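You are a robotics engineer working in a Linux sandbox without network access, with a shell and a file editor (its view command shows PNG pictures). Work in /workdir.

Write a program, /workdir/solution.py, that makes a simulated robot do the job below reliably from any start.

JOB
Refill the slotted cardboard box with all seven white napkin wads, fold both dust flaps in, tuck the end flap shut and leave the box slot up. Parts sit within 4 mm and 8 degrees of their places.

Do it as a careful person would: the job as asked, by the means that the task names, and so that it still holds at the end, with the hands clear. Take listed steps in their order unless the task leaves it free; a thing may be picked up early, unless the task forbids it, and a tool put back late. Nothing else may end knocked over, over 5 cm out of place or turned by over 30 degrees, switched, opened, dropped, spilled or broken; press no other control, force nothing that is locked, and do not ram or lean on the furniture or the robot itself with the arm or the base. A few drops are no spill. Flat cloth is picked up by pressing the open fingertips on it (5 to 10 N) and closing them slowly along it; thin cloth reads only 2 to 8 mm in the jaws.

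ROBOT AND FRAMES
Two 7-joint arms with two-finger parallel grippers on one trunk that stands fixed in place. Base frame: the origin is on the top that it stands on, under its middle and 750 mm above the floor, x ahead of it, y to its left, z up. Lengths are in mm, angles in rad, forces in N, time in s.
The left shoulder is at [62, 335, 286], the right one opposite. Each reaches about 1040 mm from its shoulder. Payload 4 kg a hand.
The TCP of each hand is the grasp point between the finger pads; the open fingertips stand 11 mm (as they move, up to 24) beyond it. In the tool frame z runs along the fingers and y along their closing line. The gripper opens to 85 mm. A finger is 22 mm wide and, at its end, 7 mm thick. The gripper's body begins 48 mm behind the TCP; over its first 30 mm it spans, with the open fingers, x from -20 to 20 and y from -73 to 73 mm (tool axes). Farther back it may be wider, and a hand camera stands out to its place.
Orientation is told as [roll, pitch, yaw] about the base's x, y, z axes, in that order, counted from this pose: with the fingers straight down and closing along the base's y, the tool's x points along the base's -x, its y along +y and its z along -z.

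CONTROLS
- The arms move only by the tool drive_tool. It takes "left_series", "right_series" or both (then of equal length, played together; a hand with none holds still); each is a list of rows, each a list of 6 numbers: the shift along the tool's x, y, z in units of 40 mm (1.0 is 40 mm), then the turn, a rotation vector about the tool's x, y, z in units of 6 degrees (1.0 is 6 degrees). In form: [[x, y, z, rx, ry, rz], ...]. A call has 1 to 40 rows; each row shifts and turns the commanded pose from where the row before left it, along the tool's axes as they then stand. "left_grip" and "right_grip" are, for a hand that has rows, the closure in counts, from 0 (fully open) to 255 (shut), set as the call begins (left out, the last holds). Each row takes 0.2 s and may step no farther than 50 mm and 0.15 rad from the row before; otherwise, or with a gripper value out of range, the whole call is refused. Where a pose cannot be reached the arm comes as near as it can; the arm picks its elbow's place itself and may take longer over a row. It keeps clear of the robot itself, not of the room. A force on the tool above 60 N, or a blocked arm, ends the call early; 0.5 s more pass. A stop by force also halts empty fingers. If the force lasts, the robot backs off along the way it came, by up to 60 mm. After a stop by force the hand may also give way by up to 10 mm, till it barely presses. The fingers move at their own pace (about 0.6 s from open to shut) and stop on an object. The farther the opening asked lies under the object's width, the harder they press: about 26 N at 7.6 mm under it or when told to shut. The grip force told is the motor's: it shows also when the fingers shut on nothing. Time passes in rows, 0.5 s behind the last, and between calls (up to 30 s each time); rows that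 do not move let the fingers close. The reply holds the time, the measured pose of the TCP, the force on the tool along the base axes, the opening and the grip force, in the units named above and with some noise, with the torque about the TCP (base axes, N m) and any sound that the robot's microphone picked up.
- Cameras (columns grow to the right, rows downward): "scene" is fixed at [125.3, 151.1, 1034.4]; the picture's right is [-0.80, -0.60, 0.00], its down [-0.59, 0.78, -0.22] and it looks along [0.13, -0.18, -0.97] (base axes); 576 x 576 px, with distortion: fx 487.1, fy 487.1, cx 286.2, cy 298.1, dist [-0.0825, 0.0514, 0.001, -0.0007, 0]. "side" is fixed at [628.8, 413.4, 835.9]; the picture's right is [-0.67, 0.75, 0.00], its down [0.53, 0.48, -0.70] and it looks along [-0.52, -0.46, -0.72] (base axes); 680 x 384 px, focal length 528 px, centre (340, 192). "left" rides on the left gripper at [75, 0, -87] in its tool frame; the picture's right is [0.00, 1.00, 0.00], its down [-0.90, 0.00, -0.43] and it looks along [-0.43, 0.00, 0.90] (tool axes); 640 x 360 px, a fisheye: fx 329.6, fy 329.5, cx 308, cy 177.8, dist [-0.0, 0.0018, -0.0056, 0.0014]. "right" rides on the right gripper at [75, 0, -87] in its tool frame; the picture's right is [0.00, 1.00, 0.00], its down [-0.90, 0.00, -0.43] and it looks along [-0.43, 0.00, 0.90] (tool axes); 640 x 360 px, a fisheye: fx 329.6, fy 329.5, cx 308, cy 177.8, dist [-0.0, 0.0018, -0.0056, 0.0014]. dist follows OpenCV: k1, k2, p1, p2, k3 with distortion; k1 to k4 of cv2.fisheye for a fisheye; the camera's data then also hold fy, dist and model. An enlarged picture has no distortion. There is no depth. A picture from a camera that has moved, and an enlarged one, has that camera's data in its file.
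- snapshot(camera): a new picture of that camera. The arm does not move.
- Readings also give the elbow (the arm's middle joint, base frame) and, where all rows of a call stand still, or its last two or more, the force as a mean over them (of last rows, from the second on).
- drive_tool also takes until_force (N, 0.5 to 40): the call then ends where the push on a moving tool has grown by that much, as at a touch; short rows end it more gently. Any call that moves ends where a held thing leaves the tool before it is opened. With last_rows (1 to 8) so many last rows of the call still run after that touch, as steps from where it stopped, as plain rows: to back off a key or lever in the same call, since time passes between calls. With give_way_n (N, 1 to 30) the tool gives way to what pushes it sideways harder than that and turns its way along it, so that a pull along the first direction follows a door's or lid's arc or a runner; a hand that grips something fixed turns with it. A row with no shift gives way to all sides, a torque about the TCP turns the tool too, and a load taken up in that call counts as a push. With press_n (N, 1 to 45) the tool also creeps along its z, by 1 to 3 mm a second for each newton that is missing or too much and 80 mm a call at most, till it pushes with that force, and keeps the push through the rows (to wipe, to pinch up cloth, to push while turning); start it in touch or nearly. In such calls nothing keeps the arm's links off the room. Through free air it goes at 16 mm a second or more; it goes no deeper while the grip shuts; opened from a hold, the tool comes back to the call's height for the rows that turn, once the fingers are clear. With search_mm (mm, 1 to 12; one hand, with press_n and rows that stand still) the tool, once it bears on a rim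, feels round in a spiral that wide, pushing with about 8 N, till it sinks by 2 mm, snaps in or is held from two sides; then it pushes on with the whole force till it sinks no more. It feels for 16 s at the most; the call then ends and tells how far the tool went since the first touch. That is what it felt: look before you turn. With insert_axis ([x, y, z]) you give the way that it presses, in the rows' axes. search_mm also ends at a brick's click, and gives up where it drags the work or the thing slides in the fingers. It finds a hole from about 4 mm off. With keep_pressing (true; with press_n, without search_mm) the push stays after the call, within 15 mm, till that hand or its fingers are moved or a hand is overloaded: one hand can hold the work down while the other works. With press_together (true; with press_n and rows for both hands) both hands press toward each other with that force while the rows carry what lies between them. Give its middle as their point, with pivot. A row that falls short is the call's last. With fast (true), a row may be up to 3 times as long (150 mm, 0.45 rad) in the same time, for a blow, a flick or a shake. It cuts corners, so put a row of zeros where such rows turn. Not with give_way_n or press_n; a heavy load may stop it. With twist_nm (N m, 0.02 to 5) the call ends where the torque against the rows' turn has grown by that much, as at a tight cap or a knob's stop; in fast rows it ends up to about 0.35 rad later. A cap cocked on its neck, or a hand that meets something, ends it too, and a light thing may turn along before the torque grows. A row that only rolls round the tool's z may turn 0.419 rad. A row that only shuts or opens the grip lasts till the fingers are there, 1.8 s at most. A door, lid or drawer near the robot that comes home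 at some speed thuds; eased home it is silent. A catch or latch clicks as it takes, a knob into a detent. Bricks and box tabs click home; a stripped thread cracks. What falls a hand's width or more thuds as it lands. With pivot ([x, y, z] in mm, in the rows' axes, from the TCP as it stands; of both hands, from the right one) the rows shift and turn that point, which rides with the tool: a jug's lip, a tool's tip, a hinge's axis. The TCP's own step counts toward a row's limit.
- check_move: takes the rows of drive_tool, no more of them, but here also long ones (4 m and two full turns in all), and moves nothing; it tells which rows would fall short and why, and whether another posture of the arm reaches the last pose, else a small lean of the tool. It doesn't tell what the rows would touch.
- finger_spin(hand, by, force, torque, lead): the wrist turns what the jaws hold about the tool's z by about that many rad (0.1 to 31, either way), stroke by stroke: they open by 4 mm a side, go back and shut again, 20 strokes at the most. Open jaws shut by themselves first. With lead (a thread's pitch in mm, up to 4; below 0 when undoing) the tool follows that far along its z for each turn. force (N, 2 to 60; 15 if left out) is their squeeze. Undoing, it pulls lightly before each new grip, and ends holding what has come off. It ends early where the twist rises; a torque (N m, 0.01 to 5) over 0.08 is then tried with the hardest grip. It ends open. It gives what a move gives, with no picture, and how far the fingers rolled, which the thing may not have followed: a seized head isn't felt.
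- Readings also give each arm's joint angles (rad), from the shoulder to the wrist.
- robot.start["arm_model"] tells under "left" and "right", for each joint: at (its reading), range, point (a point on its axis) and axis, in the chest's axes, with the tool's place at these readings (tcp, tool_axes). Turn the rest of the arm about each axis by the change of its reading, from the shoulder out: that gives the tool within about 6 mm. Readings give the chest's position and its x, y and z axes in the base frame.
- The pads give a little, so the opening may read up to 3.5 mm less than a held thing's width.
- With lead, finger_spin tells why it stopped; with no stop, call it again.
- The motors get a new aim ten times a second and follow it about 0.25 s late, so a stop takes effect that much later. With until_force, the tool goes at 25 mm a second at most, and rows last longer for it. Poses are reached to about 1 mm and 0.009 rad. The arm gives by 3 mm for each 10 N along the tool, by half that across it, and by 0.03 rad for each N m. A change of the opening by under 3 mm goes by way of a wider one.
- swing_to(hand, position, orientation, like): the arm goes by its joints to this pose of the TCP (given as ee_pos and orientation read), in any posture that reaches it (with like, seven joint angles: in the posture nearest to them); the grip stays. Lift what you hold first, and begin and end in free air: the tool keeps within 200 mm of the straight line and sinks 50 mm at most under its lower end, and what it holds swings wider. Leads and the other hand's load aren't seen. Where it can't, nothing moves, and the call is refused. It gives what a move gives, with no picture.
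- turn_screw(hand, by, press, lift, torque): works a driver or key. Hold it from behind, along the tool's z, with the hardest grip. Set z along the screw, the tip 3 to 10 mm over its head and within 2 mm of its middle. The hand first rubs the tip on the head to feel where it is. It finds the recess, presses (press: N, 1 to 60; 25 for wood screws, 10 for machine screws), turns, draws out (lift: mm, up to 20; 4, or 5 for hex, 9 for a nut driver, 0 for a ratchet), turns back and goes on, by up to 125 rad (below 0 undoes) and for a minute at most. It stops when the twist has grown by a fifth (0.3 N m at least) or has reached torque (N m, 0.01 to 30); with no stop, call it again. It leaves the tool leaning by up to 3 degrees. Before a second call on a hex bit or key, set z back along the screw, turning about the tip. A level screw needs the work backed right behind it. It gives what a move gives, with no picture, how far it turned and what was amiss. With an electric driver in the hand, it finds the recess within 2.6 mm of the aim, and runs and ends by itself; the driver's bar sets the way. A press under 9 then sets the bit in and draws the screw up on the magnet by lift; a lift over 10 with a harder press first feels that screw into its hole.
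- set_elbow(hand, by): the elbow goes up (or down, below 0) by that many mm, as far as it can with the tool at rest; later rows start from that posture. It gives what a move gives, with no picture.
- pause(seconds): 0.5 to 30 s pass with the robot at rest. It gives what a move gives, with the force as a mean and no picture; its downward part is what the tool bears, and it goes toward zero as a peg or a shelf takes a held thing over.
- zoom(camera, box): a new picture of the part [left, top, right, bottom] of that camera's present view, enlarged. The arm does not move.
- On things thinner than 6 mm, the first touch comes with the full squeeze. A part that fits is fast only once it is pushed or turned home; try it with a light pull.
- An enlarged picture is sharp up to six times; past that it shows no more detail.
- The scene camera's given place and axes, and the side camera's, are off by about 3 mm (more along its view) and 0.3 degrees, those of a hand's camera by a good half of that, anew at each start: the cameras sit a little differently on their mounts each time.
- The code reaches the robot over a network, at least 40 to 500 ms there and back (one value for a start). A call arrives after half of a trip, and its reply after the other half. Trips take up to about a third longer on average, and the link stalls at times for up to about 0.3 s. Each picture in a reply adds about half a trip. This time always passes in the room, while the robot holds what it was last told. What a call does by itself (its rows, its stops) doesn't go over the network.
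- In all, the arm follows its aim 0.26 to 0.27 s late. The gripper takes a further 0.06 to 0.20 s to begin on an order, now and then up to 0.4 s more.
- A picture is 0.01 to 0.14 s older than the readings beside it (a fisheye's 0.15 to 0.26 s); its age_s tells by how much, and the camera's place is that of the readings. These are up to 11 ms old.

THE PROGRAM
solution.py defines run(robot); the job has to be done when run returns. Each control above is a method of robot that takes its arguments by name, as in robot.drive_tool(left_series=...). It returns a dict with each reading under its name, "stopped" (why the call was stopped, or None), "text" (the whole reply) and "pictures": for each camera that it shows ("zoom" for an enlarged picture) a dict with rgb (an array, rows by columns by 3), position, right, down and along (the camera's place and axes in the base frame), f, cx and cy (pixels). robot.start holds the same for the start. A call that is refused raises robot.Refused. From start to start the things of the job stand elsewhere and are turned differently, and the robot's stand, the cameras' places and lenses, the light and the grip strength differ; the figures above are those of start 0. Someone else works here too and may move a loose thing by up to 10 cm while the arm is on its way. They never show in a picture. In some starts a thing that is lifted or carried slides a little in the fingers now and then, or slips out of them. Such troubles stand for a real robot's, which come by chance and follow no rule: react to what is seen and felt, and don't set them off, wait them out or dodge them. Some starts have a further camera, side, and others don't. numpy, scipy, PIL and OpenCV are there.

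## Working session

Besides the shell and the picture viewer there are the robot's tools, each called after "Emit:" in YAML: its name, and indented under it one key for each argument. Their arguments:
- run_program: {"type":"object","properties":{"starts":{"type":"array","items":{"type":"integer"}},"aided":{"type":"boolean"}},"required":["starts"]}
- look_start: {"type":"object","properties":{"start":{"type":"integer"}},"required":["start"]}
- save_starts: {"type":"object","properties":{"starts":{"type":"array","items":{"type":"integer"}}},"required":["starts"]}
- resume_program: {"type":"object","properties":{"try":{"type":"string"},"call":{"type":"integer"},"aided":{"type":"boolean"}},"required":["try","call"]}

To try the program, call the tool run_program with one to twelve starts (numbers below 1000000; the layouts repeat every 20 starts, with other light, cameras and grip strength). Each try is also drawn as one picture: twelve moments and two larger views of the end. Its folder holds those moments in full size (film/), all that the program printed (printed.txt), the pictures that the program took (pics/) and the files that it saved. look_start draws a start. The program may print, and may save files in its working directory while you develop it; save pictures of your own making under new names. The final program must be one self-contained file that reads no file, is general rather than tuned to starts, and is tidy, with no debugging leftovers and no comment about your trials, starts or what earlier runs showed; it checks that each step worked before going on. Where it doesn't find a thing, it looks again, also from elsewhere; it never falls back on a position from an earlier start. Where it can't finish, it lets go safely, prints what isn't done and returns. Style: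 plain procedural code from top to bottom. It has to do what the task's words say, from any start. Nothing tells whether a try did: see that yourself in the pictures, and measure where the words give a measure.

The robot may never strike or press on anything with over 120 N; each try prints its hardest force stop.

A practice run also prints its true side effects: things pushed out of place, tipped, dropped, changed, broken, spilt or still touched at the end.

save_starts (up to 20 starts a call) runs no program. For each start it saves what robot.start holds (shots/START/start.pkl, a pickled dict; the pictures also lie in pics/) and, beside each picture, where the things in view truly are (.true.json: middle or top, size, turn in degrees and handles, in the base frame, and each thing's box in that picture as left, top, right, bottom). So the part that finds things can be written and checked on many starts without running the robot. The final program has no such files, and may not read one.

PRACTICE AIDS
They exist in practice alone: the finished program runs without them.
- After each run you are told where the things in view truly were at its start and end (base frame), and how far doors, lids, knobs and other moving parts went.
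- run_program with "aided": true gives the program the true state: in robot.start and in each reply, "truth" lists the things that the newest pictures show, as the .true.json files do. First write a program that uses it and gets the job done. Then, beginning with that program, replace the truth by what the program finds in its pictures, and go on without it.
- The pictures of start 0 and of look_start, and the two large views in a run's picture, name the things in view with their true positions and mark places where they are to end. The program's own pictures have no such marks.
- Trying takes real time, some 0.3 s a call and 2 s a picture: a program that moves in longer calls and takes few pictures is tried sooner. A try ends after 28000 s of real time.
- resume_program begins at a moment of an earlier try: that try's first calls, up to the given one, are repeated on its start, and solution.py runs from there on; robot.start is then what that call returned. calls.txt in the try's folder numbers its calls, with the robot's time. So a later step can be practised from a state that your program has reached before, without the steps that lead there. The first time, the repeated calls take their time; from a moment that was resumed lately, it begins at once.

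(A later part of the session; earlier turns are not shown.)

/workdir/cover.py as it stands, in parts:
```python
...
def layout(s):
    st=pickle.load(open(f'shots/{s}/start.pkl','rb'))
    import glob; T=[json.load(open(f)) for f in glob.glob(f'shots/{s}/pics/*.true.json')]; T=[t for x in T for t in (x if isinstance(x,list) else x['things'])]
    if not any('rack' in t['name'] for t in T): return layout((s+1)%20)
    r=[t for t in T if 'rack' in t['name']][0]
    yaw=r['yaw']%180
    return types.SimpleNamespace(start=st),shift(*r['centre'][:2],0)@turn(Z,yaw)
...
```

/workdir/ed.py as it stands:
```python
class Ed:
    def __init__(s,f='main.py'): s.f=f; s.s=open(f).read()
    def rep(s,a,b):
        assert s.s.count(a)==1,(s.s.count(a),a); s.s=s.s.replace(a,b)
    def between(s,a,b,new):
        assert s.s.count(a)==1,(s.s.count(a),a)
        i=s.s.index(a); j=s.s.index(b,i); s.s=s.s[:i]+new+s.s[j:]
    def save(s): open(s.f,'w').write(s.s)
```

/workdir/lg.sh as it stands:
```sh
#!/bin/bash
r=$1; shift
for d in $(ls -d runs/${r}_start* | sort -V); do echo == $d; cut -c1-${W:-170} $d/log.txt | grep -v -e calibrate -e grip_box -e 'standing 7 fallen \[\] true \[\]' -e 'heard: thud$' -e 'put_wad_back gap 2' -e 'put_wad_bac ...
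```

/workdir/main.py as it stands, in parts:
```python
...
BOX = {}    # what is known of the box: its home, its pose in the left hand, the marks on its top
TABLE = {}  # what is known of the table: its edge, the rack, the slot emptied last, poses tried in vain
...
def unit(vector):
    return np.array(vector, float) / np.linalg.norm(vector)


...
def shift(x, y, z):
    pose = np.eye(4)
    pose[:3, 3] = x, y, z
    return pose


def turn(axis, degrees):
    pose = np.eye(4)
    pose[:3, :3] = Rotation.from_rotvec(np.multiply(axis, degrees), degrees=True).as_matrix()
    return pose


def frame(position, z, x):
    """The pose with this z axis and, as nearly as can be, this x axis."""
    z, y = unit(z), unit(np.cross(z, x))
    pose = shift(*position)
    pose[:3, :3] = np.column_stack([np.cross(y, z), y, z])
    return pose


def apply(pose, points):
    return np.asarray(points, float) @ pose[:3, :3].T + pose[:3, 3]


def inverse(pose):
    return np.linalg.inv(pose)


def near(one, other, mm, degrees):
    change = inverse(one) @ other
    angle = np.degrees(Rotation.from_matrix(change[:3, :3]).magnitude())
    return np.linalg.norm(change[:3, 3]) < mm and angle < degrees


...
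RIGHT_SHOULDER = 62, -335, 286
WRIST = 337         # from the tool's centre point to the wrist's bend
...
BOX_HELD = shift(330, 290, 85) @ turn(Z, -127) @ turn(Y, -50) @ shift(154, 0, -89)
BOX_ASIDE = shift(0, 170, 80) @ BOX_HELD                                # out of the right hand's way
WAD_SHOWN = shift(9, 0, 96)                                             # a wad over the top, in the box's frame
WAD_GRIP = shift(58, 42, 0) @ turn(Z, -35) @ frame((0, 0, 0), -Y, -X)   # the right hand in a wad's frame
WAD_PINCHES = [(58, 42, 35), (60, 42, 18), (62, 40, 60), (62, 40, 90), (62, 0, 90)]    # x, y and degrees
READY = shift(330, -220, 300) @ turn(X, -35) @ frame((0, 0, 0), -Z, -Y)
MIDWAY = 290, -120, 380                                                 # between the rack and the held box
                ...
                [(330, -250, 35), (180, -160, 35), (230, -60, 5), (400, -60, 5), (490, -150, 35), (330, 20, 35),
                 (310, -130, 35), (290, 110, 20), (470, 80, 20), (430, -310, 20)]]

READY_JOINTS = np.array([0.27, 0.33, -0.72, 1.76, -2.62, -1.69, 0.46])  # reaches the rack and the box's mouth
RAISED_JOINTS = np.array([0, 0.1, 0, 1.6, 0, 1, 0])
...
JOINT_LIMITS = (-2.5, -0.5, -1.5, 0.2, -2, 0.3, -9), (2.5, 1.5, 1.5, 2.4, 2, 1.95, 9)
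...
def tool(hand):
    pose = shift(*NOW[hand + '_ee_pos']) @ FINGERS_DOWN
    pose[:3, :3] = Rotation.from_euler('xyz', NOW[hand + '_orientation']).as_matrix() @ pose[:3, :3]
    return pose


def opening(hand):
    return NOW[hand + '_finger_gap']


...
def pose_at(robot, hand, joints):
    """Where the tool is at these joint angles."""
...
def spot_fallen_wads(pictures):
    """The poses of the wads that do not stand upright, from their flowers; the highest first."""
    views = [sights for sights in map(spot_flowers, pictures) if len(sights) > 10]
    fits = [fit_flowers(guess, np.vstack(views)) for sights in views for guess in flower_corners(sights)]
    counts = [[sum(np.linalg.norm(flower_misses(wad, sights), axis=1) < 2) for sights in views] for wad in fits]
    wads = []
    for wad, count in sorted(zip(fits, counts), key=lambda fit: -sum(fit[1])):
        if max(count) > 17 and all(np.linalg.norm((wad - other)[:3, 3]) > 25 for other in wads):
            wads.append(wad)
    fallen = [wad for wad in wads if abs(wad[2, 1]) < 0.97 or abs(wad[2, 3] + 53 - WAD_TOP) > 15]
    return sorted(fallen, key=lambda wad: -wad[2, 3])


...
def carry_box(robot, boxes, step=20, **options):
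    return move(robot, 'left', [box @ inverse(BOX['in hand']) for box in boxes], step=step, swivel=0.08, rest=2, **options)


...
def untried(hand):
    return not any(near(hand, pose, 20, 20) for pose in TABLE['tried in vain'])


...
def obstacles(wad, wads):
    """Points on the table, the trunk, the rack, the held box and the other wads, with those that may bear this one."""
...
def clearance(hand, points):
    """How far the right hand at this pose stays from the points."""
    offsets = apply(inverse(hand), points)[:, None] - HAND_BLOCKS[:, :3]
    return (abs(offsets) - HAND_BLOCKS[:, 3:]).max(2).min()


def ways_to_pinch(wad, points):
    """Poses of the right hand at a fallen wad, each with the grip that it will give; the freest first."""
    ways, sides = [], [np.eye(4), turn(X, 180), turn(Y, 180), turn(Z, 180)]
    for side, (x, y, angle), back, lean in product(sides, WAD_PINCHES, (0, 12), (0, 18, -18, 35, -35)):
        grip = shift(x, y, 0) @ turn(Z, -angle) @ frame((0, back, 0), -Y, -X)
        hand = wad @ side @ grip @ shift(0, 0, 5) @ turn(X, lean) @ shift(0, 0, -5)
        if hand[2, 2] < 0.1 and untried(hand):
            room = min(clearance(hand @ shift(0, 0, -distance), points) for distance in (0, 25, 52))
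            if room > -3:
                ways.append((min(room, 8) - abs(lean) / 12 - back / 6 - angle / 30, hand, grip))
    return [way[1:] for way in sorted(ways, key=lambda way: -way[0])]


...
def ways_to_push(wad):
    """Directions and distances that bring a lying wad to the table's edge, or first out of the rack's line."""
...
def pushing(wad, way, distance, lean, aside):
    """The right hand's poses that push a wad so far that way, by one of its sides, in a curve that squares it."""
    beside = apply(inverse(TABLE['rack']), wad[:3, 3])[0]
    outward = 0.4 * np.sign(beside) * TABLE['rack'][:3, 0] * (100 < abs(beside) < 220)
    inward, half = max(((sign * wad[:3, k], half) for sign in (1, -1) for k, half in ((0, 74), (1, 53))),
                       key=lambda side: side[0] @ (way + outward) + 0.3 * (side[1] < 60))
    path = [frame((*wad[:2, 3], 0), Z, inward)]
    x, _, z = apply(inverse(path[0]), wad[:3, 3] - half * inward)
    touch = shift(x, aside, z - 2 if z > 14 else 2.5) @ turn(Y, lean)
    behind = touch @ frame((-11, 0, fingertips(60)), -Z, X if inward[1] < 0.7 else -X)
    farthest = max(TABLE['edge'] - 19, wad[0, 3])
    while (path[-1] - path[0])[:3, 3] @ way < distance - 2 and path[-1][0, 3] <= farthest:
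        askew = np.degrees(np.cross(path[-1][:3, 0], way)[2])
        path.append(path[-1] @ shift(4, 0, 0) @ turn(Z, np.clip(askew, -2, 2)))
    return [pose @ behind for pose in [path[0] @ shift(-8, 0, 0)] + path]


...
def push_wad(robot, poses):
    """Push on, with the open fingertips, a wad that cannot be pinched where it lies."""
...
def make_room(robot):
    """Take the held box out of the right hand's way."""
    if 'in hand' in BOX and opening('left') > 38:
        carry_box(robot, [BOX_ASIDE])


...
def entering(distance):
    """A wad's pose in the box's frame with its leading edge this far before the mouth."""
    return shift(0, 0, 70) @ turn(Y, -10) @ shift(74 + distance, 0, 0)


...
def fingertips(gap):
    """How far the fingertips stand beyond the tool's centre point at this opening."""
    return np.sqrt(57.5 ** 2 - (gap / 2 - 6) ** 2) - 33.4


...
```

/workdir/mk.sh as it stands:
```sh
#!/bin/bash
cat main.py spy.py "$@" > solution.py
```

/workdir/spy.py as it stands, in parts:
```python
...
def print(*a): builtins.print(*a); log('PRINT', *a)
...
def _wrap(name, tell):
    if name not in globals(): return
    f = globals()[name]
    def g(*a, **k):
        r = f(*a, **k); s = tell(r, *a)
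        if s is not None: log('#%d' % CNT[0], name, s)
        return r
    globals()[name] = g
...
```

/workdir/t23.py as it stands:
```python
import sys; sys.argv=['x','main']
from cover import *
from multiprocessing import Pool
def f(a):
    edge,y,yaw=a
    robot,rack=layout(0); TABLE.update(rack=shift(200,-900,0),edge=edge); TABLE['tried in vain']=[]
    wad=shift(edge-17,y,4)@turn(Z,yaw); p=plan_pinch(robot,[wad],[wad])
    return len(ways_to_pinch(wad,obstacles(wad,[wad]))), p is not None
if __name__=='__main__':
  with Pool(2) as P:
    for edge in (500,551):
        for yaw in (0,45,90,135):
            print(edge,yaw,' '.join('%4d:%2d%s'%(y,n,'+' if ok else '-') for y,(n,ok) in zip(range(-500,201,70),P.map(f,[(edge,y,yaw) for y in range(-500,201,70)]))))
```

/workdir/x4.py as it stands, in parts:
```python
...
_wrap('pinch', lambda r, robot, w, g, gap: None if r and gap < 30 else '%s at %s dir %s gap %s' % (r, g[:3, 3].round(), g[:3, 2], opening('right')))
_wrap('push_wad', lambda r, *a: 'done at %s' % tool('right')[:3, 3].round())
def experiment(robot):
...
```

View /workdir/runs/044_start54/film.png

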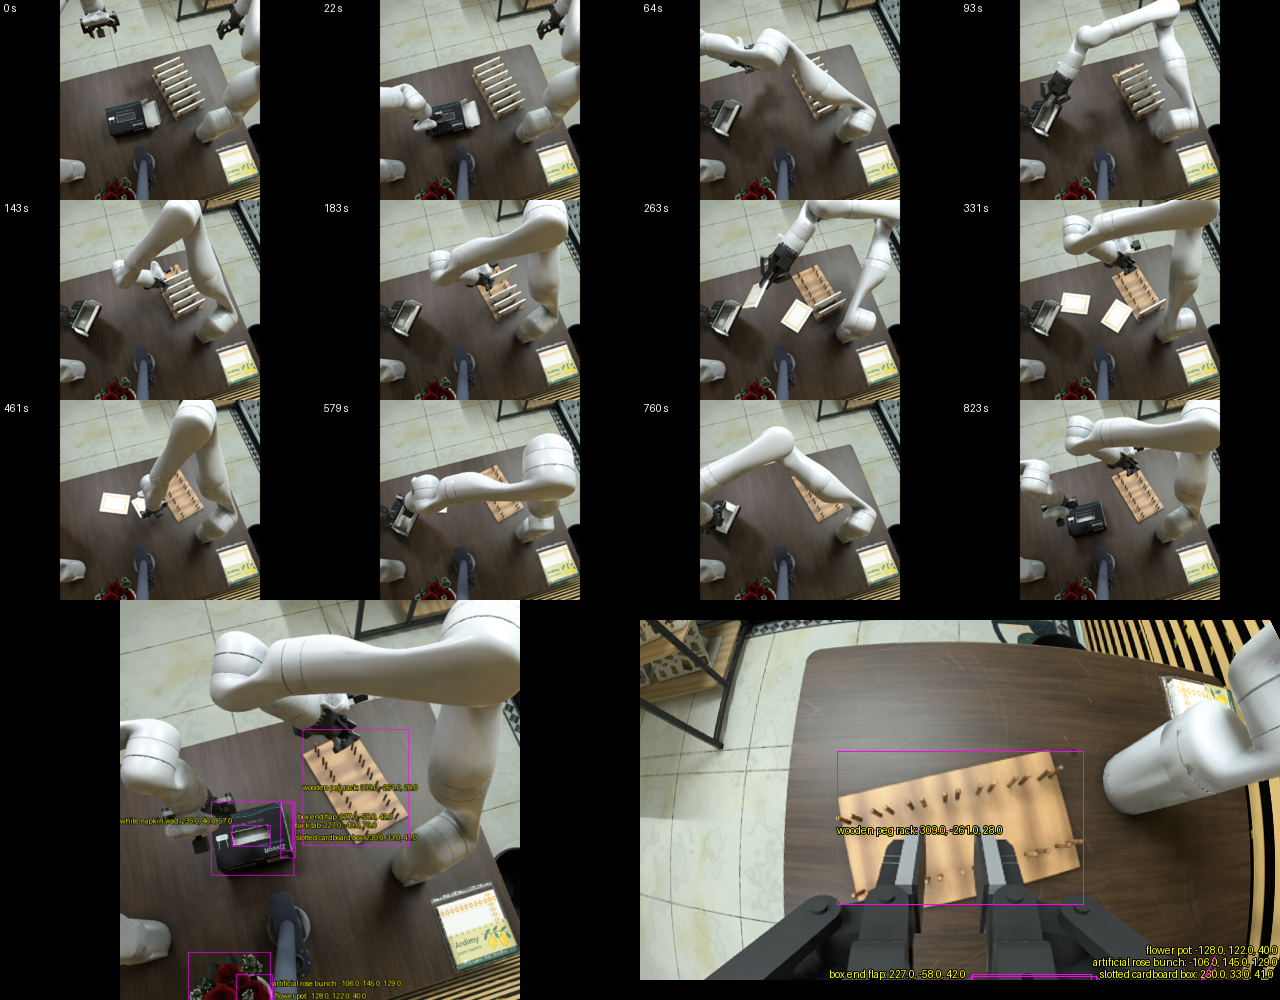

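```bash
cd /workdir && python3 - <<'E'
from ed import Ed
e=Ed()
e.between("BOX_ASIDE = ","WAD_SHOWN = ","BOX_ASIDE = shift(320, 470, 165) @ turn(Z, -105) @ turn(Y, -50) @ shift(154, 0, -89)\n")
e.rep("(290, 110, 20), (470, 80, 20), (430, -310, 20)","(270, 110, 20), (420, 30, 10), (430, -310, 20)")
e.rep("    return sorted(fallen, key=lambda wad: -wad[2, 3])","    return sorted(fallen, key=lambda wad: -max(wad[2, 3], 8) - 0.01 * wad[0, 3])")
e.rep('from their flowers; the highest first."""','from their flowers; the highest, then the farthest, first."""')
e.rep("WAD_PINCHES = [(58, 42, 35), (60, 42, 18), (62, 40, 60), (62, 40, 90), (62, 0, 90)]    # x, y and degrees",
      "WAD_PINCHES = [(58, 42, 35), (60, 42, 18), (60, 42, 0), (62, 40, 60), (62, 40, 90), (62, 0, 90)]    # x, y, degrees")
e.rep("back / 6 - angle / 30","back / 6 - abs(angle - 30) / 25")
e.rep("    touch = shift(x, aside, z - 2 if z > 14 else 2.5) @ turn(Y, lean)\n",
"""    raised = z > 14 or min(z, wad[2, 3]) > 10
    touch = shift(x, aside, max(z - 2, 10.5) if raised else 2.5) @ turn(Y, lean)
""")
e.rep("""    if 'in hand' in BOX and opening('left') > 38:
        carry_box(robot, [BOX_ASIDE])""","""    if 'in hand' in BOX and opening('left') > 38 and not near(tool('left') @ BOX['in hand'], BOX_ASIDE, 20, 10):
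        carry_box(robot, [BOX_ASIDE])""")
e.save()
e=Ed('x4.py')
e.rep("_wrap('push_wad', lambda r, *a: 'done at %s' % tool('right')[:3, 3].round())","_wrap('push_wad', lambda r, robot, p: '%s dir %s to %s' % (p[0][:3, 3].round(), p[0][:3, 2], p[-1][:2, 3].round()))")
e.save()
E
sed -i 's/for yaw in (0,45,90,135)/for yaw in (0,15,30,75,105,120,150,165)/; s/for edge in (500,551)/for edge in (551,)/; s/range(-500,201,70)/range(-400,201,100)/g' t23.py; export OMP_NUM_THREADS=1 OPENBLAS_NUM_THREADS=1; time python3 t23.py
cat > t26.py <<'E'
import sys; sys.argv=['x','main']
from cover import *
np.set_printoptions(precision=2)
robot,_=layout(0)
def ik(pose,j0):
    f=least_squares(lambda j:np.hstack([(inverse(pose)@pose_at(robot,'right',j))[:3,3],300*Rotation.from_matrix((inverse(pose)@pose_at(robot,'right',j))[:3,:3]).as_rotvec(),j-j0]),j0,bounds=([-3.05,-2.2,-3.05,0.03,-3.05,-2.04,-3.05],[3.05,2.2,3.05,2.53,3.05,2.04,3.05]))
    return f.x,np.abs(f.fun[:6]).max()
for x,y,a in WAD_PINCHES:
    grip=shift(x,y,0)@turn(Z,-a)@frame((0,0,0),-Y,-X); j=READY_JOINTS; b=BOX_HELD@entering(120)@grip; b[:3,3]=MIDWAY; o=[]
    for p in (b,BOX_HELD@shift(150,0,15)@WAD_SHOWN@grip,BOX_HELD@WAD_SHOWN@grip,BOX_HELD@entering(-62)@grip):
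        j,e=ik(p,j); o.append('%s %.1f'%(j[3:],e))
    print(a,*o)
E
python3 t26.py
```

```text
551 0 -400:60+ -300:60+ -200:60+ -100:60+    0:60+  100:60+  200:60-
551 15 -400:58+ -300:58+ -200:58+ -100:58+    0:58+  100:58+  200:58-
551 30 -400:51- -300:51+ -200:51- -100:51+    0:51-  100:51-  200:51-
551 75 -400:32+ -300:39- -200:33- -100:32-    0:39+  100:33+  200:32-
551 105 -400:33- -300:39+ -200:32+ -100:33+    0:39+  100:32+  200:33+
551 120 -400:40- -300:35- -200:35- -100:40+    0:35+  100:35+  200:40+
551 150 -400:51+ -300:51- -200:51- -100:51+    0:51+  100:51+  200:51-
551 165 -400:58+ -300:58- -200:58+ -100:58+    0:58+  100:58+  200:58+
35 [ 1.82 -2.77 -1.3   1.45] 0.0 [ 1.93 -2.59 -0.69  1.34] 0.0 [ 1.85 -2.41 -0.58  1.48] 0.0 [ 1.8  -2.49 -0.69  1.4 ] 0.0
18 [ 1.75 -2.94 -1.33  1.63] 0.0 [ 1.83 -2.79 -0.79  1.65] 0.0 [ 1.67 -2.65 -0.81  1.85] 0.0 [ 1.66 -2.71 -0.85  1.73] 0.0
0 [ 1.69 -3.05 -1.4   1.73] 0.0 [ 1.7  -2.91 -0.97  1.87] 0.0 [ 1.42 -2.8  -1.11  2.07] 0.0 [ 1.47 -2.85 -1.08  1.94] 0.0
60 [ 1.96 -2.72 -1.2   1.34] 0.0 [ 2.04 -2.7  -0.58  1.16] 0.0 [ 2.08 -2.49 -0.21  1.18] 0.0 [ 1.97 -2.58 -0.47  1.18] 0.0
90 [ 2.04 -3.05 -0.97  1.65] 0.0 [ 1.93 -2.7  -0.71  0.87] 0.0 [ 2.02 -2.45 -0.29  0.63] 0.0 [ 1.88 -2.79 -0.53  0.98] 0.0
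90 [ 2.04 -3.05 -0.97  1.65] 0.0 [ 1.88 -2.61 -0.77  0.7 ] 0.0 [ 1.98 -2.36 -0.36  0.46] 0.0 [ 1.84 -2.7  -0.57  0.82] 0.0
real	1m9.953s
user	2m5.399s
sys	0m0.271s
```

```bash
cd /workdir && cat > t27.py <<'E'
import sys; sys.argv=['x','main']
from cover import *
np.set_printoptions(precision=2)
robot,rack=layout(0); TABLE.update(rack=shift(200,-900,0),edge=551); TABLE['tried in vain']=[]
def why(poses,j0):
    def misfit(joints, pose, like):
        change = inverse(pose) @ pose_at(robot, 'right', joints)
        return np.hstack([change[:3, 3], 300 * Rotation.from_matrix(change[:3, :3]).as_rotvec(), joints - like])
    joints=j0
    for k,pose in enumerate(poses):
        fit = least_squares(misfit, joints, bounds=JOINT_LIMITS, args=(pose, joints), max_nfev=30)
        joints = np.append(fit.x[:6], (fit.x[6] + np.pi) % (2 * np.pi) - np.pi)
        if np.abs(fit.fun[:6]).max() > 1 or abs(joints[6]) > 2.8: return 'fail %d err %.1f'%(k,np.abs(fit.fun[:6]).max()),joints
    return 'ok',joints
for y,yaw in ((-100,75),):
    wad=shift(534,y,4)@turn(Z,yaw)
    for hand,grip in ways_to_pinch(wad,obstacles(wad,[wad])):
        if hand[0,2]<-0.45: continue
        before, up = hand @ shift(0, 0, -52), shift(0, 0, max(130, 230 - hand[2, 3]))
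        print(hand[:3,3].round(),hand[:3,2],*why([hand,before,up@hand,up@before],RAISED_JOINTS))
E
python3 t27.py
```

```text
[589. -50.   4.] [-0.26 -0.97 -0.  ] fail 0 err 90.4 [ 0.89  1.5   0.27  0.66  0.58  1.95 -0.84]
[589. -51.   6.] [-0.25 -0.92 -0.31] fail 0 err 60.7 [ 0.83  1.5   0.22  0.5   0.48  1.95 -0.88]
[592. -39.   4.] [-0.26 -0.97 -0.  ] fail 0 err 95.3 [ 0.9   1.5   0.27  0.65  0.58  1.95 -0.83]
[588. -51.   7.] [-0.21 -0.79 -0.57] fail 0 err 32.2 [ 0.76  1.5   0.19  0.37  0.37  1.93 -0.89]
[592. -39.   6.] [-0.25 -0.92 -0.31] fail 0 err 64.5 [ 0.84  1.5   0.23  0.49  0.47  1.95 -0.88]
[592. -40.   7.] [-0.21 -0.79 -0.57] fail 0 err 36.2 [ 0.77  1.5   0.19  0.36  0.36  1.93 -0.89]
```

```bash
cd /workdir && python3 - <<'E'
from ed import Ed
e=Ed()
e.rep("    ahead = -rack[:3, 1] if abs(aside) < 220 and to_edge > 70 else X\n","    ahead = -rack[:3, 1] if abs(aside) < 220 and aside * rack[0, 0] < 0 and to_edge > 70 else X\n")
e.save()
E
export OMP_NUM_THREADS=1 OPENBLAS_NUM_THREADS=1; time python3 cover.py main 200 60; sed -i 's/^SEED = .*/SEED = 2; ND = 3/' x4.py; ./mk.sh x4.py
```

```text
Counter({'ok1': 166, 'no push': 15, 'ok0': 8, 'ok3': 5, 'ok2': 5, 'ok4': 1}) bumps 2
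8 no push [ 521. -232.    4.] 142 rel [  29. -243.] rack [ 277. -219.] 551 [ 535. -218.]
18 no push [ 425. -256.   10.] 15 rel [-113. -160.] rack [ 262. -149.] 551
29 no push [ 350. -108.    4.] 48 rel [168.  20.] rack [ 300. -270.] 551
52 no push [ 374. -108.    9.] 1 rel [138. -98.] rack [ 324. -269.] 551
53 no push [207. -17.   9.] 148 rel [145.  62.] rack [ 264. -164.] 551
55 no push [ 480. -295.    9.] 41 rel [  30. -200.] rack [ 282. -254.] 551 bump [ 471. -303.] bump [ 471. -303.] bump [ 471. -303.] bump [ 471. -303.] bump [ 471. -303.]
100 no push [517. -60.   4.] 142 rel [  80. -258.] rack [ 262. -149.] 551 [533. -43.]
106 no push [ 513. -344.    9.] 59 rel [ -46. -207.] rack [ 311. -280.] 551 bump [ 497. -389.] bump [ 497. -389.] bump [ 497. -389.]
118 no push [ 456. -258.    4.] 39 rel [-116. -190.] rack [ 262. -149.] 500
127 no push [283. -67.  10.] 173 rel [131.  34.] rack [ 332. -193.] 551
128 no push [198. -66.   9.] 166 rel [137. 104.] rack [ 277. -219.] 551
141 no push [ 474. -429.    4.] 33 rel [-104. -224.] rack [ 279. -277.] 500 [ 481. -439.]
162 no push [253. -30.   9.] 146 rel [143.  84.] rack [ 329. -177.] 551
178 no push [ 187. -428.    4.] 137 rel [-276.   85.] rack [ 262. -149.] 551
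187 no push [ 481. -322.    9.] 128 rel [-146. -133.] rack [ 332. -193.] 551
real	3m52.904s
user	7m27.976s
sys	0m0.690s
```

Emit:
run_program:
  starts: [52,53]
  aided: true

```text
start 52: the program ran to its end; ended at 931 s after 424 calls; force stops 0; side effects: none; picture: runs/045_start52/film.png
truly, at the start (base frame, mm): slotted cardboard box middle [230.0, 30.0, 41.0], turned 88.0 degrees; white napkin wad middle [444.0, -231.0, 61.0], turned 108.0 degrees; white napkin wad middle [404.0, -243.0, 61.0], turned 108.0 degrees; white napkin wad middle [364.0, -256.0, 61.0], turned 108.0 degrees; white napkin wad middle [324.0, -269.0, 61.0], turned 108.0 degrees; white napkin wad middle [284.0, -282.0, 61.0], turned 108.0 degrees; white napkin wad middle [244.0, -295.0, 61.0], turned 108.0 degrees; white napkin wad middle [204.0, -307.0, 61.0], turned 108.0 degrees; front dust flap middle [293.0, -78.0, 39.0], turned to 111.0 degrees (shut 0.0, open 120.0); tuck tab middle [224.0, -129.0, 46.0], turned to 45.0 degrees (shut 0.0, open 80.0); box end flap middle [225.0, -94.0, 20.0], turned to 61.4 degrees (shut 0.0, open 90.0); wooden peg rack middle [324.0, -269.0, 28.0], turned 108.0 degrees
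truly, at the end (base frame, mm): slotted cardboard box middle [230.0, 33.0, 41.0], turned 88.0 degrees; white napkin wad middle [240.0, 45.0, 6.0], turned -92.0 degrees; white napkin wad middle [222.0, 46.0, 15.0], turned -92.0 degrees; white napkin wad middle [224.0, 46.0, 48.0], turned -92.0 degrees; white napkin wad middle [230.0, 46.0, 23.0], turned -92.0 degrees; white napkin wad middle [238.0, 45.0, 57.0], turned 88.0 degrees; white napkin wad middle [230.0, 46.0, 31.0], turned -92.0 degrees; white napkin wad middle [239.0, 45.0, 40.0], turned -92.0 degrees; tuck tab middle [227.0, -49.0, 79.0], turned to 3.1 degrees (shut 0.0, open 80.0); box end flap middle [227.0, -58.0, 42.0], turned to -0.0 degrees (shut 0.0, open 90.0); front dust flap middle [271.0, -57.0, 39.0], turned to 1.5 degrees (shut 0.0, open 120.0); rear dust flap middle [183.0, -54.0, 39.0], turned to 1.5 degrees (shut 0.0, open 120.0); wooden peg rack middle [322.0, -269.0, 28.0], turned 110.0 degrees; artificial rose bunch middle [-106.0, 145.0, 129.0], turned 90.0 degrees; flower pot middle [-128.0, 122.0, 40.0], turned 102.0 degrees
truly, parts that move: front dust flap turns from 0 (shut) to 120 (open) degrees: 111 at the start, 1.5 to 111 on the way, 1.5 at the end; tuck tab turns from 0 (shut) to 80 (open) degrees: 45 at the start, -26.4 to 45 on the way, 3.1 at the end; box end flap turns from 0 (shut) to 90 (open) degrees: 61.4 at the start, -0 to 75 on the way, -0 at the end; rear dust flap turns from 0 (shut) to 120 (open) degrees: 111.1 at the start, 1.4 to 111.1 on the way, 1.5 at the end
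The box is filled, shut and lies slot up.

start 53: the program ran to its end; ended at 924 s after 550 calls; force stops 0; side effects: wad on the floor; picture: runs/045_start53/film.png
truly, at the start (base frame, mm): slotted cardboard box middle [180.0, 80.0, 41.0], turned 88.0 degrees; white napkin wad middle [390.0, -168.0, 61.0], turned 88.0 degrees; white napkin wad middle [348.0, -167.0, 61.0], turned 88.0 degrees; white napkin wad middle [306.0, -166.0, 61.0], turned 88.0 degrees; white napkin wad middle [264.0, -164.0, 61.0], turned 88.0 degrees; white napkin wad middle [222.0, -163.0, 61.0], turned 88.0 degrees; white napkin wad middle [180.0, -162.0, 61.0], turned 88.0 degrees; white napkin wad middle [138.0, -160.0, 61.0], turned 88.0 degrees; front dust flap middle [243.0, -28.0, 39.0], turned to 111.0 degrees (shut 0.0, open 120.0); wooden peg rack middle [264.0, -164.0, 28.0], turned 88.0 degrees; tuck tab middle [174.0, -79.0, 46.0], turned to 45.0 degrees (shut 0.0, open 80.0); box end flap middle [175.0, -44.0, 20.0], turned to 61.4 degrees (shut 0.0, open 90.0); rear dust flap middle [109.0, -23.0, 39.0], turned to 111.1 degrees (shut 0.0, open 120.0)
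truly, at the end (base frame, mm): slotted cardboard box middle [181.0, 80.0, 41.0], turned 88.0 degrees; white napkin wad middle [184.0, 93.0, 6.0], turned -92.0 degrees; white napkin wad middle [190.0, 93.0, 15.0], turned -92.0 degrees; white napkin wad middle [189.0, 93.0, 40.0], turned 88.0 degrees; white napkin wad middle [488.0, -7.0, -746.0], turned 90.0 degrees; white napkin wad middle [184.0, 93.0, 23.0], turned -92.0 degrees; white napkin wad middle [190.0, 93.0, 32.0], turned -92.0 degrees; white napkin wad middle [242.0, -271.0, 10.0], turned 4.0 degrees; rear dust flap middle [113.0, -23.0, 39.0], turned to 101.7 degrees (shut 0.0, open 120.0); front dust flap middle [242.0, -28.0, 39.0], turned to 101.7 degrees (shut 0.0, open 120.0); box end flap middle [176.0, -46.0, 15.0], turned to 70.1 degrees (shut 0.0, open 90.0); tuck tab middle [175.0, -84.0, 35.0], turned to 44.9 degrees (shut 0.0, open 80.0); wooden peg rack middle [266.0, -164.0, 28.0], turned 89.0 degrees; artificial rose bunch middle [-156.0, 195.0, 129.0], turned 90.0 degrees; flower pot middle [-178.0, 172.0, 40.0], turned 102.0 degrees
truly, parts that move: front dust flap turns from 0 (shut) to 120 (open) degrees: 111 at the start, 101.7 to 111 on the way, 101.7 at the end; tuck tab turns from 0 (shut) to 80 (open) degrees: 45 at the start, 44.9 to 45 on the way, 44.9 at the end; box end flap turns from 0 (shut) to 90 (open) degrees: 61.4 at the start, 61.4 to 70.1 on the way, 70.1 at the end; rear dust flap turns from 0 (shut) to 120 (open) degrees: 111.1 at the start, 101.7 to 111.1 on the way, 101.7 at the end
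Stopped: no further wad could be taken. Not done: filling the box, folding the dust flaps, tucking the end flap, leaving the box slot up.
```

```bash
cd /workdir && W=170 N=36 ./lg.sh 045
```

```text
== runs/045_start52
166 DROPPED 2 1.85
191 #104 survey standing 4 fallen [[367.0, -36.0, 5.0]] true [(367, -36, 4, 67, 180)]
256 DROPPED 4 2.67
290 #152 survey standing 2 fallen [[250.0, 80.0, 85.0], [367.0, -36.0, 5.0]] true [(367, -36, 4, 67, 180), (251, 80, 84, 127, 114)]
326 #162 pinch False at [267. 103. 151.] dir [-0.4  0.1 -0.9] gap 41.6
366 #185 survey standing 2 fallen [[367.0, -36.0, 7.0], [267.0, 116.0, 6.0]] true [(367, -36, 4, 67, 180), (268, 117, 4, 101, 180)]
486 #241 survey standing 0 fallen [[367.0, -36.0, 5.0], [267.0, 118.0, 4.0]] true [(367, -36, 4, 67, 180), (268, 117, 4, 101, 180)]
513 #246 push_wad [ 330. -121.   21.] dir [ 0.  0. -1.] to [441.  31.]
544 #268 survey standing 0 fallen [[523.0, 57.0, 7.0], [267.0, 117.0, 6.0]] true [(523, 57, 4, 20, 180), (268, 117, 4, 101, 180)]
581 #276 pinch True at [597.  27.  10.] dir [-0.3  0.8 -0.6] gap 8.3
597 GRIP 7 [60. 54.] -0
604 DROPPED 7 0.70
625 #304 survey standing 1 fallen [[267.0, 117.0, 5.0]] true [(268, 117, 4, 101, 180)]
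631 #306 measure_wad [ 319. -383.] err [-1.3 -2.  -0.9] yaw -0.2 [ 6.9 10.4  5.2  4.9 -0.1  7.1]
691 #338 survey standing 0 fallen [[267.0, 117.0, 5.0]] true [(268, 117, 4, 101, 180)]
724 #343 push_wad [196. 104.  21.] dir [ 0.  0. -1.] to [471. 120.]
756 #365 survey standing 0 fallen [[535.0, 117.0, 6.0]] true [(535, 116, 4, 90, 180)]
789 #372 pinch True at [580.  45.   9.] dir [-0.4  0.7 -0.6] gap 8.5
802 GRIP 9 [72.4 46. ] 60
930 END bo -0 fr 2 re 2 tu 3 1.0 2.0 2.0 3.0 3.0 4.0 5.1 5.1 6.0 7.0
== runs/045_start53
184 DROPPED 2 1.72
206 #120 survey standing 4 fallen [[290.0, 32.0, 4.0]] true [(290, 33, 4, 109, 180)]
228 DROPPED 3 1.98
250 #149 survey standing 3 fallen [[351.0, -7.0, 12.0], [291.0, 32.0, 3.0]] true [(290, 33, 4, 109, 180), (350, -6, 13, 82, 180)]
344 DROPPED 6 1.07
363 #213 survey standing 0 fallen [[351.0, -6.0, 12.0], [243.0, -272.0, 9.0], [290.0, 32.0, 2.0]] true [(290, 33, 4, 109, 180), (350, -6, 13, 82, 180), (242, -271, 10, 4,
389 #218 push_wad [290.   2.  32.] dir [-0.5  0.1 -0.9] to [430.  -8.]
418 #240 survey standing 0 fallen [[419.0, -7.0, 4.0], [242.0, -272.0, 9.0], [290.0, 32.0, 4.0]] true [(290, 32, 4, 109, 180), (419, -6, 4, 90, 180), (242, -271, 10, 4, 1
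445 #244 push_wad [223.   8.  21.] dir [ 0.  0. -1.] to [422.  39.]
474 #266 survey standing 0 fallen [[485.0, 41.0, 5.0], [242.0, -272.0, 9.0]] true [(485, 42, 4, 90, 180), (488, -7, -746, 90, 0), (242, -271, 10, 4, 175)]
498 #272 set_fingers r [523. -18.  11.] F [-0.7  0.8  8.7] gap 18.4   
504 #273 pinch True at [525. -20.   6.] dir [-0.5  0.8 -0.3] gap 8.2
517 GRIP 7 [62. 40.] 60
517 #277 track_box moved [ 1.  -0.3 -3.6] [-0.5 -0.5 -0.1] c [-0.2  0.5 -0.2] hinge [ 0.2  0.7 -0.2] gap 48.1 33.3 bo 68 fr 104 re 104 tu 45
570 #308 survey standing 0 fallen [[243.0, -272.0, 9.0]] true [(488, -7, -746, 90, 0), (242, -271, 10, 4, 175)]
602 #330 survey standing 0 fallen [[243.0, -272.0, 10.0]] true [(488, -7, -746, 90, 0), (242, -271, 10, 4, 175)]
782 #456 survey standing 0 fallen [[242.0, -272.0, 9.0]] true [(488, -7, -746, 90, 0), (242, -271, 10, 4, 175)]
902 PRINT Stopped: no further wad could be taken. Not done: filling the box, folding the dust flaps, tucking the end flap, leaving the box slot up.
902 FAILED ['fill_box', 'take_wad']
924 END bo 70 fr 102 re 102 tu 45 1.1 2.1 2.2 2.1 3.1 4.1 4.1 5.2
```

```bash
cd /workdir && python3 - <<'E'
from ed import Ed
e=Ed()
e.between("def ways_to_push(wad):","def push_wad(robot",'''def ways_to_push(wad, fallen):
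    """Directions and distances that bring a lying wad to the table's edge, or first out of the rack's line.

    With each goes the way from the middle of a side that can be pushed on to the middle of the wad.
    """
    foremost = max(other[0, 3] for other in fallen if abs(other[1, 3] - wad[1, 3]) < 170)
    rack, to_edge = TABLE['rack'], TABLE['edge'] - 17 - foremost
    aside, behind, _ = apply(inverse(rack), wad[:3, 3])
    outward = np.sign(aside) * rack[:3, 0] * (abs(aside) < 220)
    ahead = -rack[:3, 1] if outward[0] < 0 and to_edge > 70 else X
    ways = [(ahead, to_edge / ahead[0])] if abs(aside) > 100 or behind < -150 else []
    ways += [(sign * rack[:3, 0], 185 - sign * aside) for sign in (1, -1) if sign * aside > -30]
    ways += [(-X, 90)] if to_edge < 70 and abs(aside) > 160 else []
    sides = [sign * side for sign in (1, -1) for side in (53 * wad[:3, 1], 74 * wad[:3, 0])]
    return [(way, distance, inward) for way, distance in ways if distance > 4
            for inward in sorted(sides, key=lambda side: np.linalg.norm(side) / 70 - unit(side) @ (way + 0.4 * outward))
            if unit(inward) @ way > 0.5]


def pushing(wad, way, distance, inward, lean, aside):
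    """The right hand's poses that push a wad so far that way, by one of its sides, in a curve that squares it."""
    path = [frame((*wad[:2, 3], 0), Z, inward)]
    x, _, z = apply(inverse(path[0]), wad[:3, 3] - inward)
    raised = z > 14 or min(z, wad[2, 3]) > 10
    touch = shift(x, aside, max(z - 2, 10.5) if raised else 2.5) @ turn(Y, lean)
    behind = touch @ frame((-11, 0, fingertips(60)), -Z, X if path[0][1, 0] < 0.7 else -X)
    farthest = max(TABLE['edge'] - 19, wad[0, 3])
    while (path[-1] - path[0])[:3, 3] @ way < distance - 2 and path[-1][0, 3] <= farthest:
        askew = np.degrees(np.cross(path[-1][:3, 0], way)[2])
        path.append(path[-1] @ shift(4, 0, 0) @ turn(Z, np.clip(askew, -2, 2)))
    return [pose @ behind for pose in [path[0] @ shift(-8, 0, 0)] + path]


def plan_push(fallen):
    """The poses of the first push that the right hand has room and reach for; None if there is none."""
    for wad in fallen:
        points = obstacles(wad, fallen)
        for way, lean, aside in product(ways_to_push(wad, fallen), (0, 30), (0, 22, -22)):
            poses = pushing(wad, *way, lean, aside)
            room = min(clearance(poses[0] @ shift(0, y, 0), points[points[:, 2] > 0]) for y in (-14, 14))
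            reach = np.linalg.norm(apply(poses[0], -WRIST * Z) - RIGHT_SHOULDER)
            if room > 0 and reach > 255 and len(poses) > 3 and untried(poses[0]):
                return poses
    return None


''')
e.save()
E
export OMP_NUM_THREADS=1 OPENBLAS_NUM_THREADS=1; time python3 cover.py main 300 60
```

```text
Counter({'ok1': 265, 'ok0': 11, 'ok3': 10, 'too many': 6, 'ok2': 4, 'no push': 3, 'ok4': 1}) bumps 9
29 too many [ 350. -108.    4.] 48 rel [168.  20.] rack [ 300. -270.] 551 bump [ 399. -135.] bump [ 399. -135.] bump [ 399. -135.] bump [ 399. -135.] bump [ 399. -135.] bump [ 399. -135.]
55 no push [ 480. -295.    9.] 41 rel [  30. -200.] rack [ 282. -254.] 551 bump [ 471. -303.] bump [ 471. -303.] bump [ 471. -303.] bump [ 471. -303.] bump [ 471. -303.]
106 too many [ 513. -344.    9.] 59 rel [ -46. -207.] rack [ 311. -280.] 551 bump [ 515. -341.] bump [ 515. -341.] bump [ 515. -341.] bump [ 497. -389.] bump [ 497. -389.] bump [ 497. -389.]
118 too many [ 456. -258.    4.] 39 rel [-116. -190.] rack [ 262. -149.] 500 bump [ 459. -255.] bump [ 459. -255.] bump [ 459. -255.] bump [ 459. -255.] bump [ 459. -255.] bump [ 439. -274.]
128 no push [198. -66.   9.] 166 rel [137. 104.] rack [ 277. -219.] 551 bump [210. -69.] bump [210. -69.] bump [210. -69.] bump [210. -69.]
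140 too many [391.   8.   8.] 40 rel [ 153. -135.] rack [ 262. -149.] 551 bump [399.  -0.] bump [399.  -0.] bump [399.  -0.] bump [399.  -0.] bump [399.  -0.] [372.  38.]
178 no push [ 187. -428.    4.] 137 rel [-276.   85.] rack [ 262. -149.] 551
251 too many [ 214. -149.    9.] 70 rel [148.  68.] rack [ 324. -269.] 500 bump [ 217. -150.] bump [ 217. -150.] bump [ 217. -150.] bump [ 217. -150.] [ 173. -124.] [478. -10.]
270 too many [ 469. -130.    4.] 48 rel [ 159. -162.] rack [ 277. -252.] 551 bump [ 495. -148.] bump [ 495. -148.] bump [ 495. -148.] bump [ 495. -148.] bump [ 495. -148.] bump [ 495. -148.]
real	5m49.559s
user	11m13.367s
sys	0m0.745s
```

```bash
cd /workdir && sed -n '/^def _loose/,/push_wad/p' x4.py > xlog.py && cat xlog.py | cut -c1-80 && ./mk.sh xlog.py && cp main.py main_v7.py
```

```text
def _loose(): return [(*np.round(t['centre']).astype(int).tolist(), round(t['yaw
_wrap('survey', lambda r, *a: 'standing %d fallen %s true %s' % (len(r[0]), [w[:
_wrap('pinch', lambda r, robot, w, g, gap: None if r and gap < 30 else '%s at %s
_wrap('push_wad', lambda r, robot, p: '%s dir %s to %s' % (p[0][:3, 3].round(), 
```

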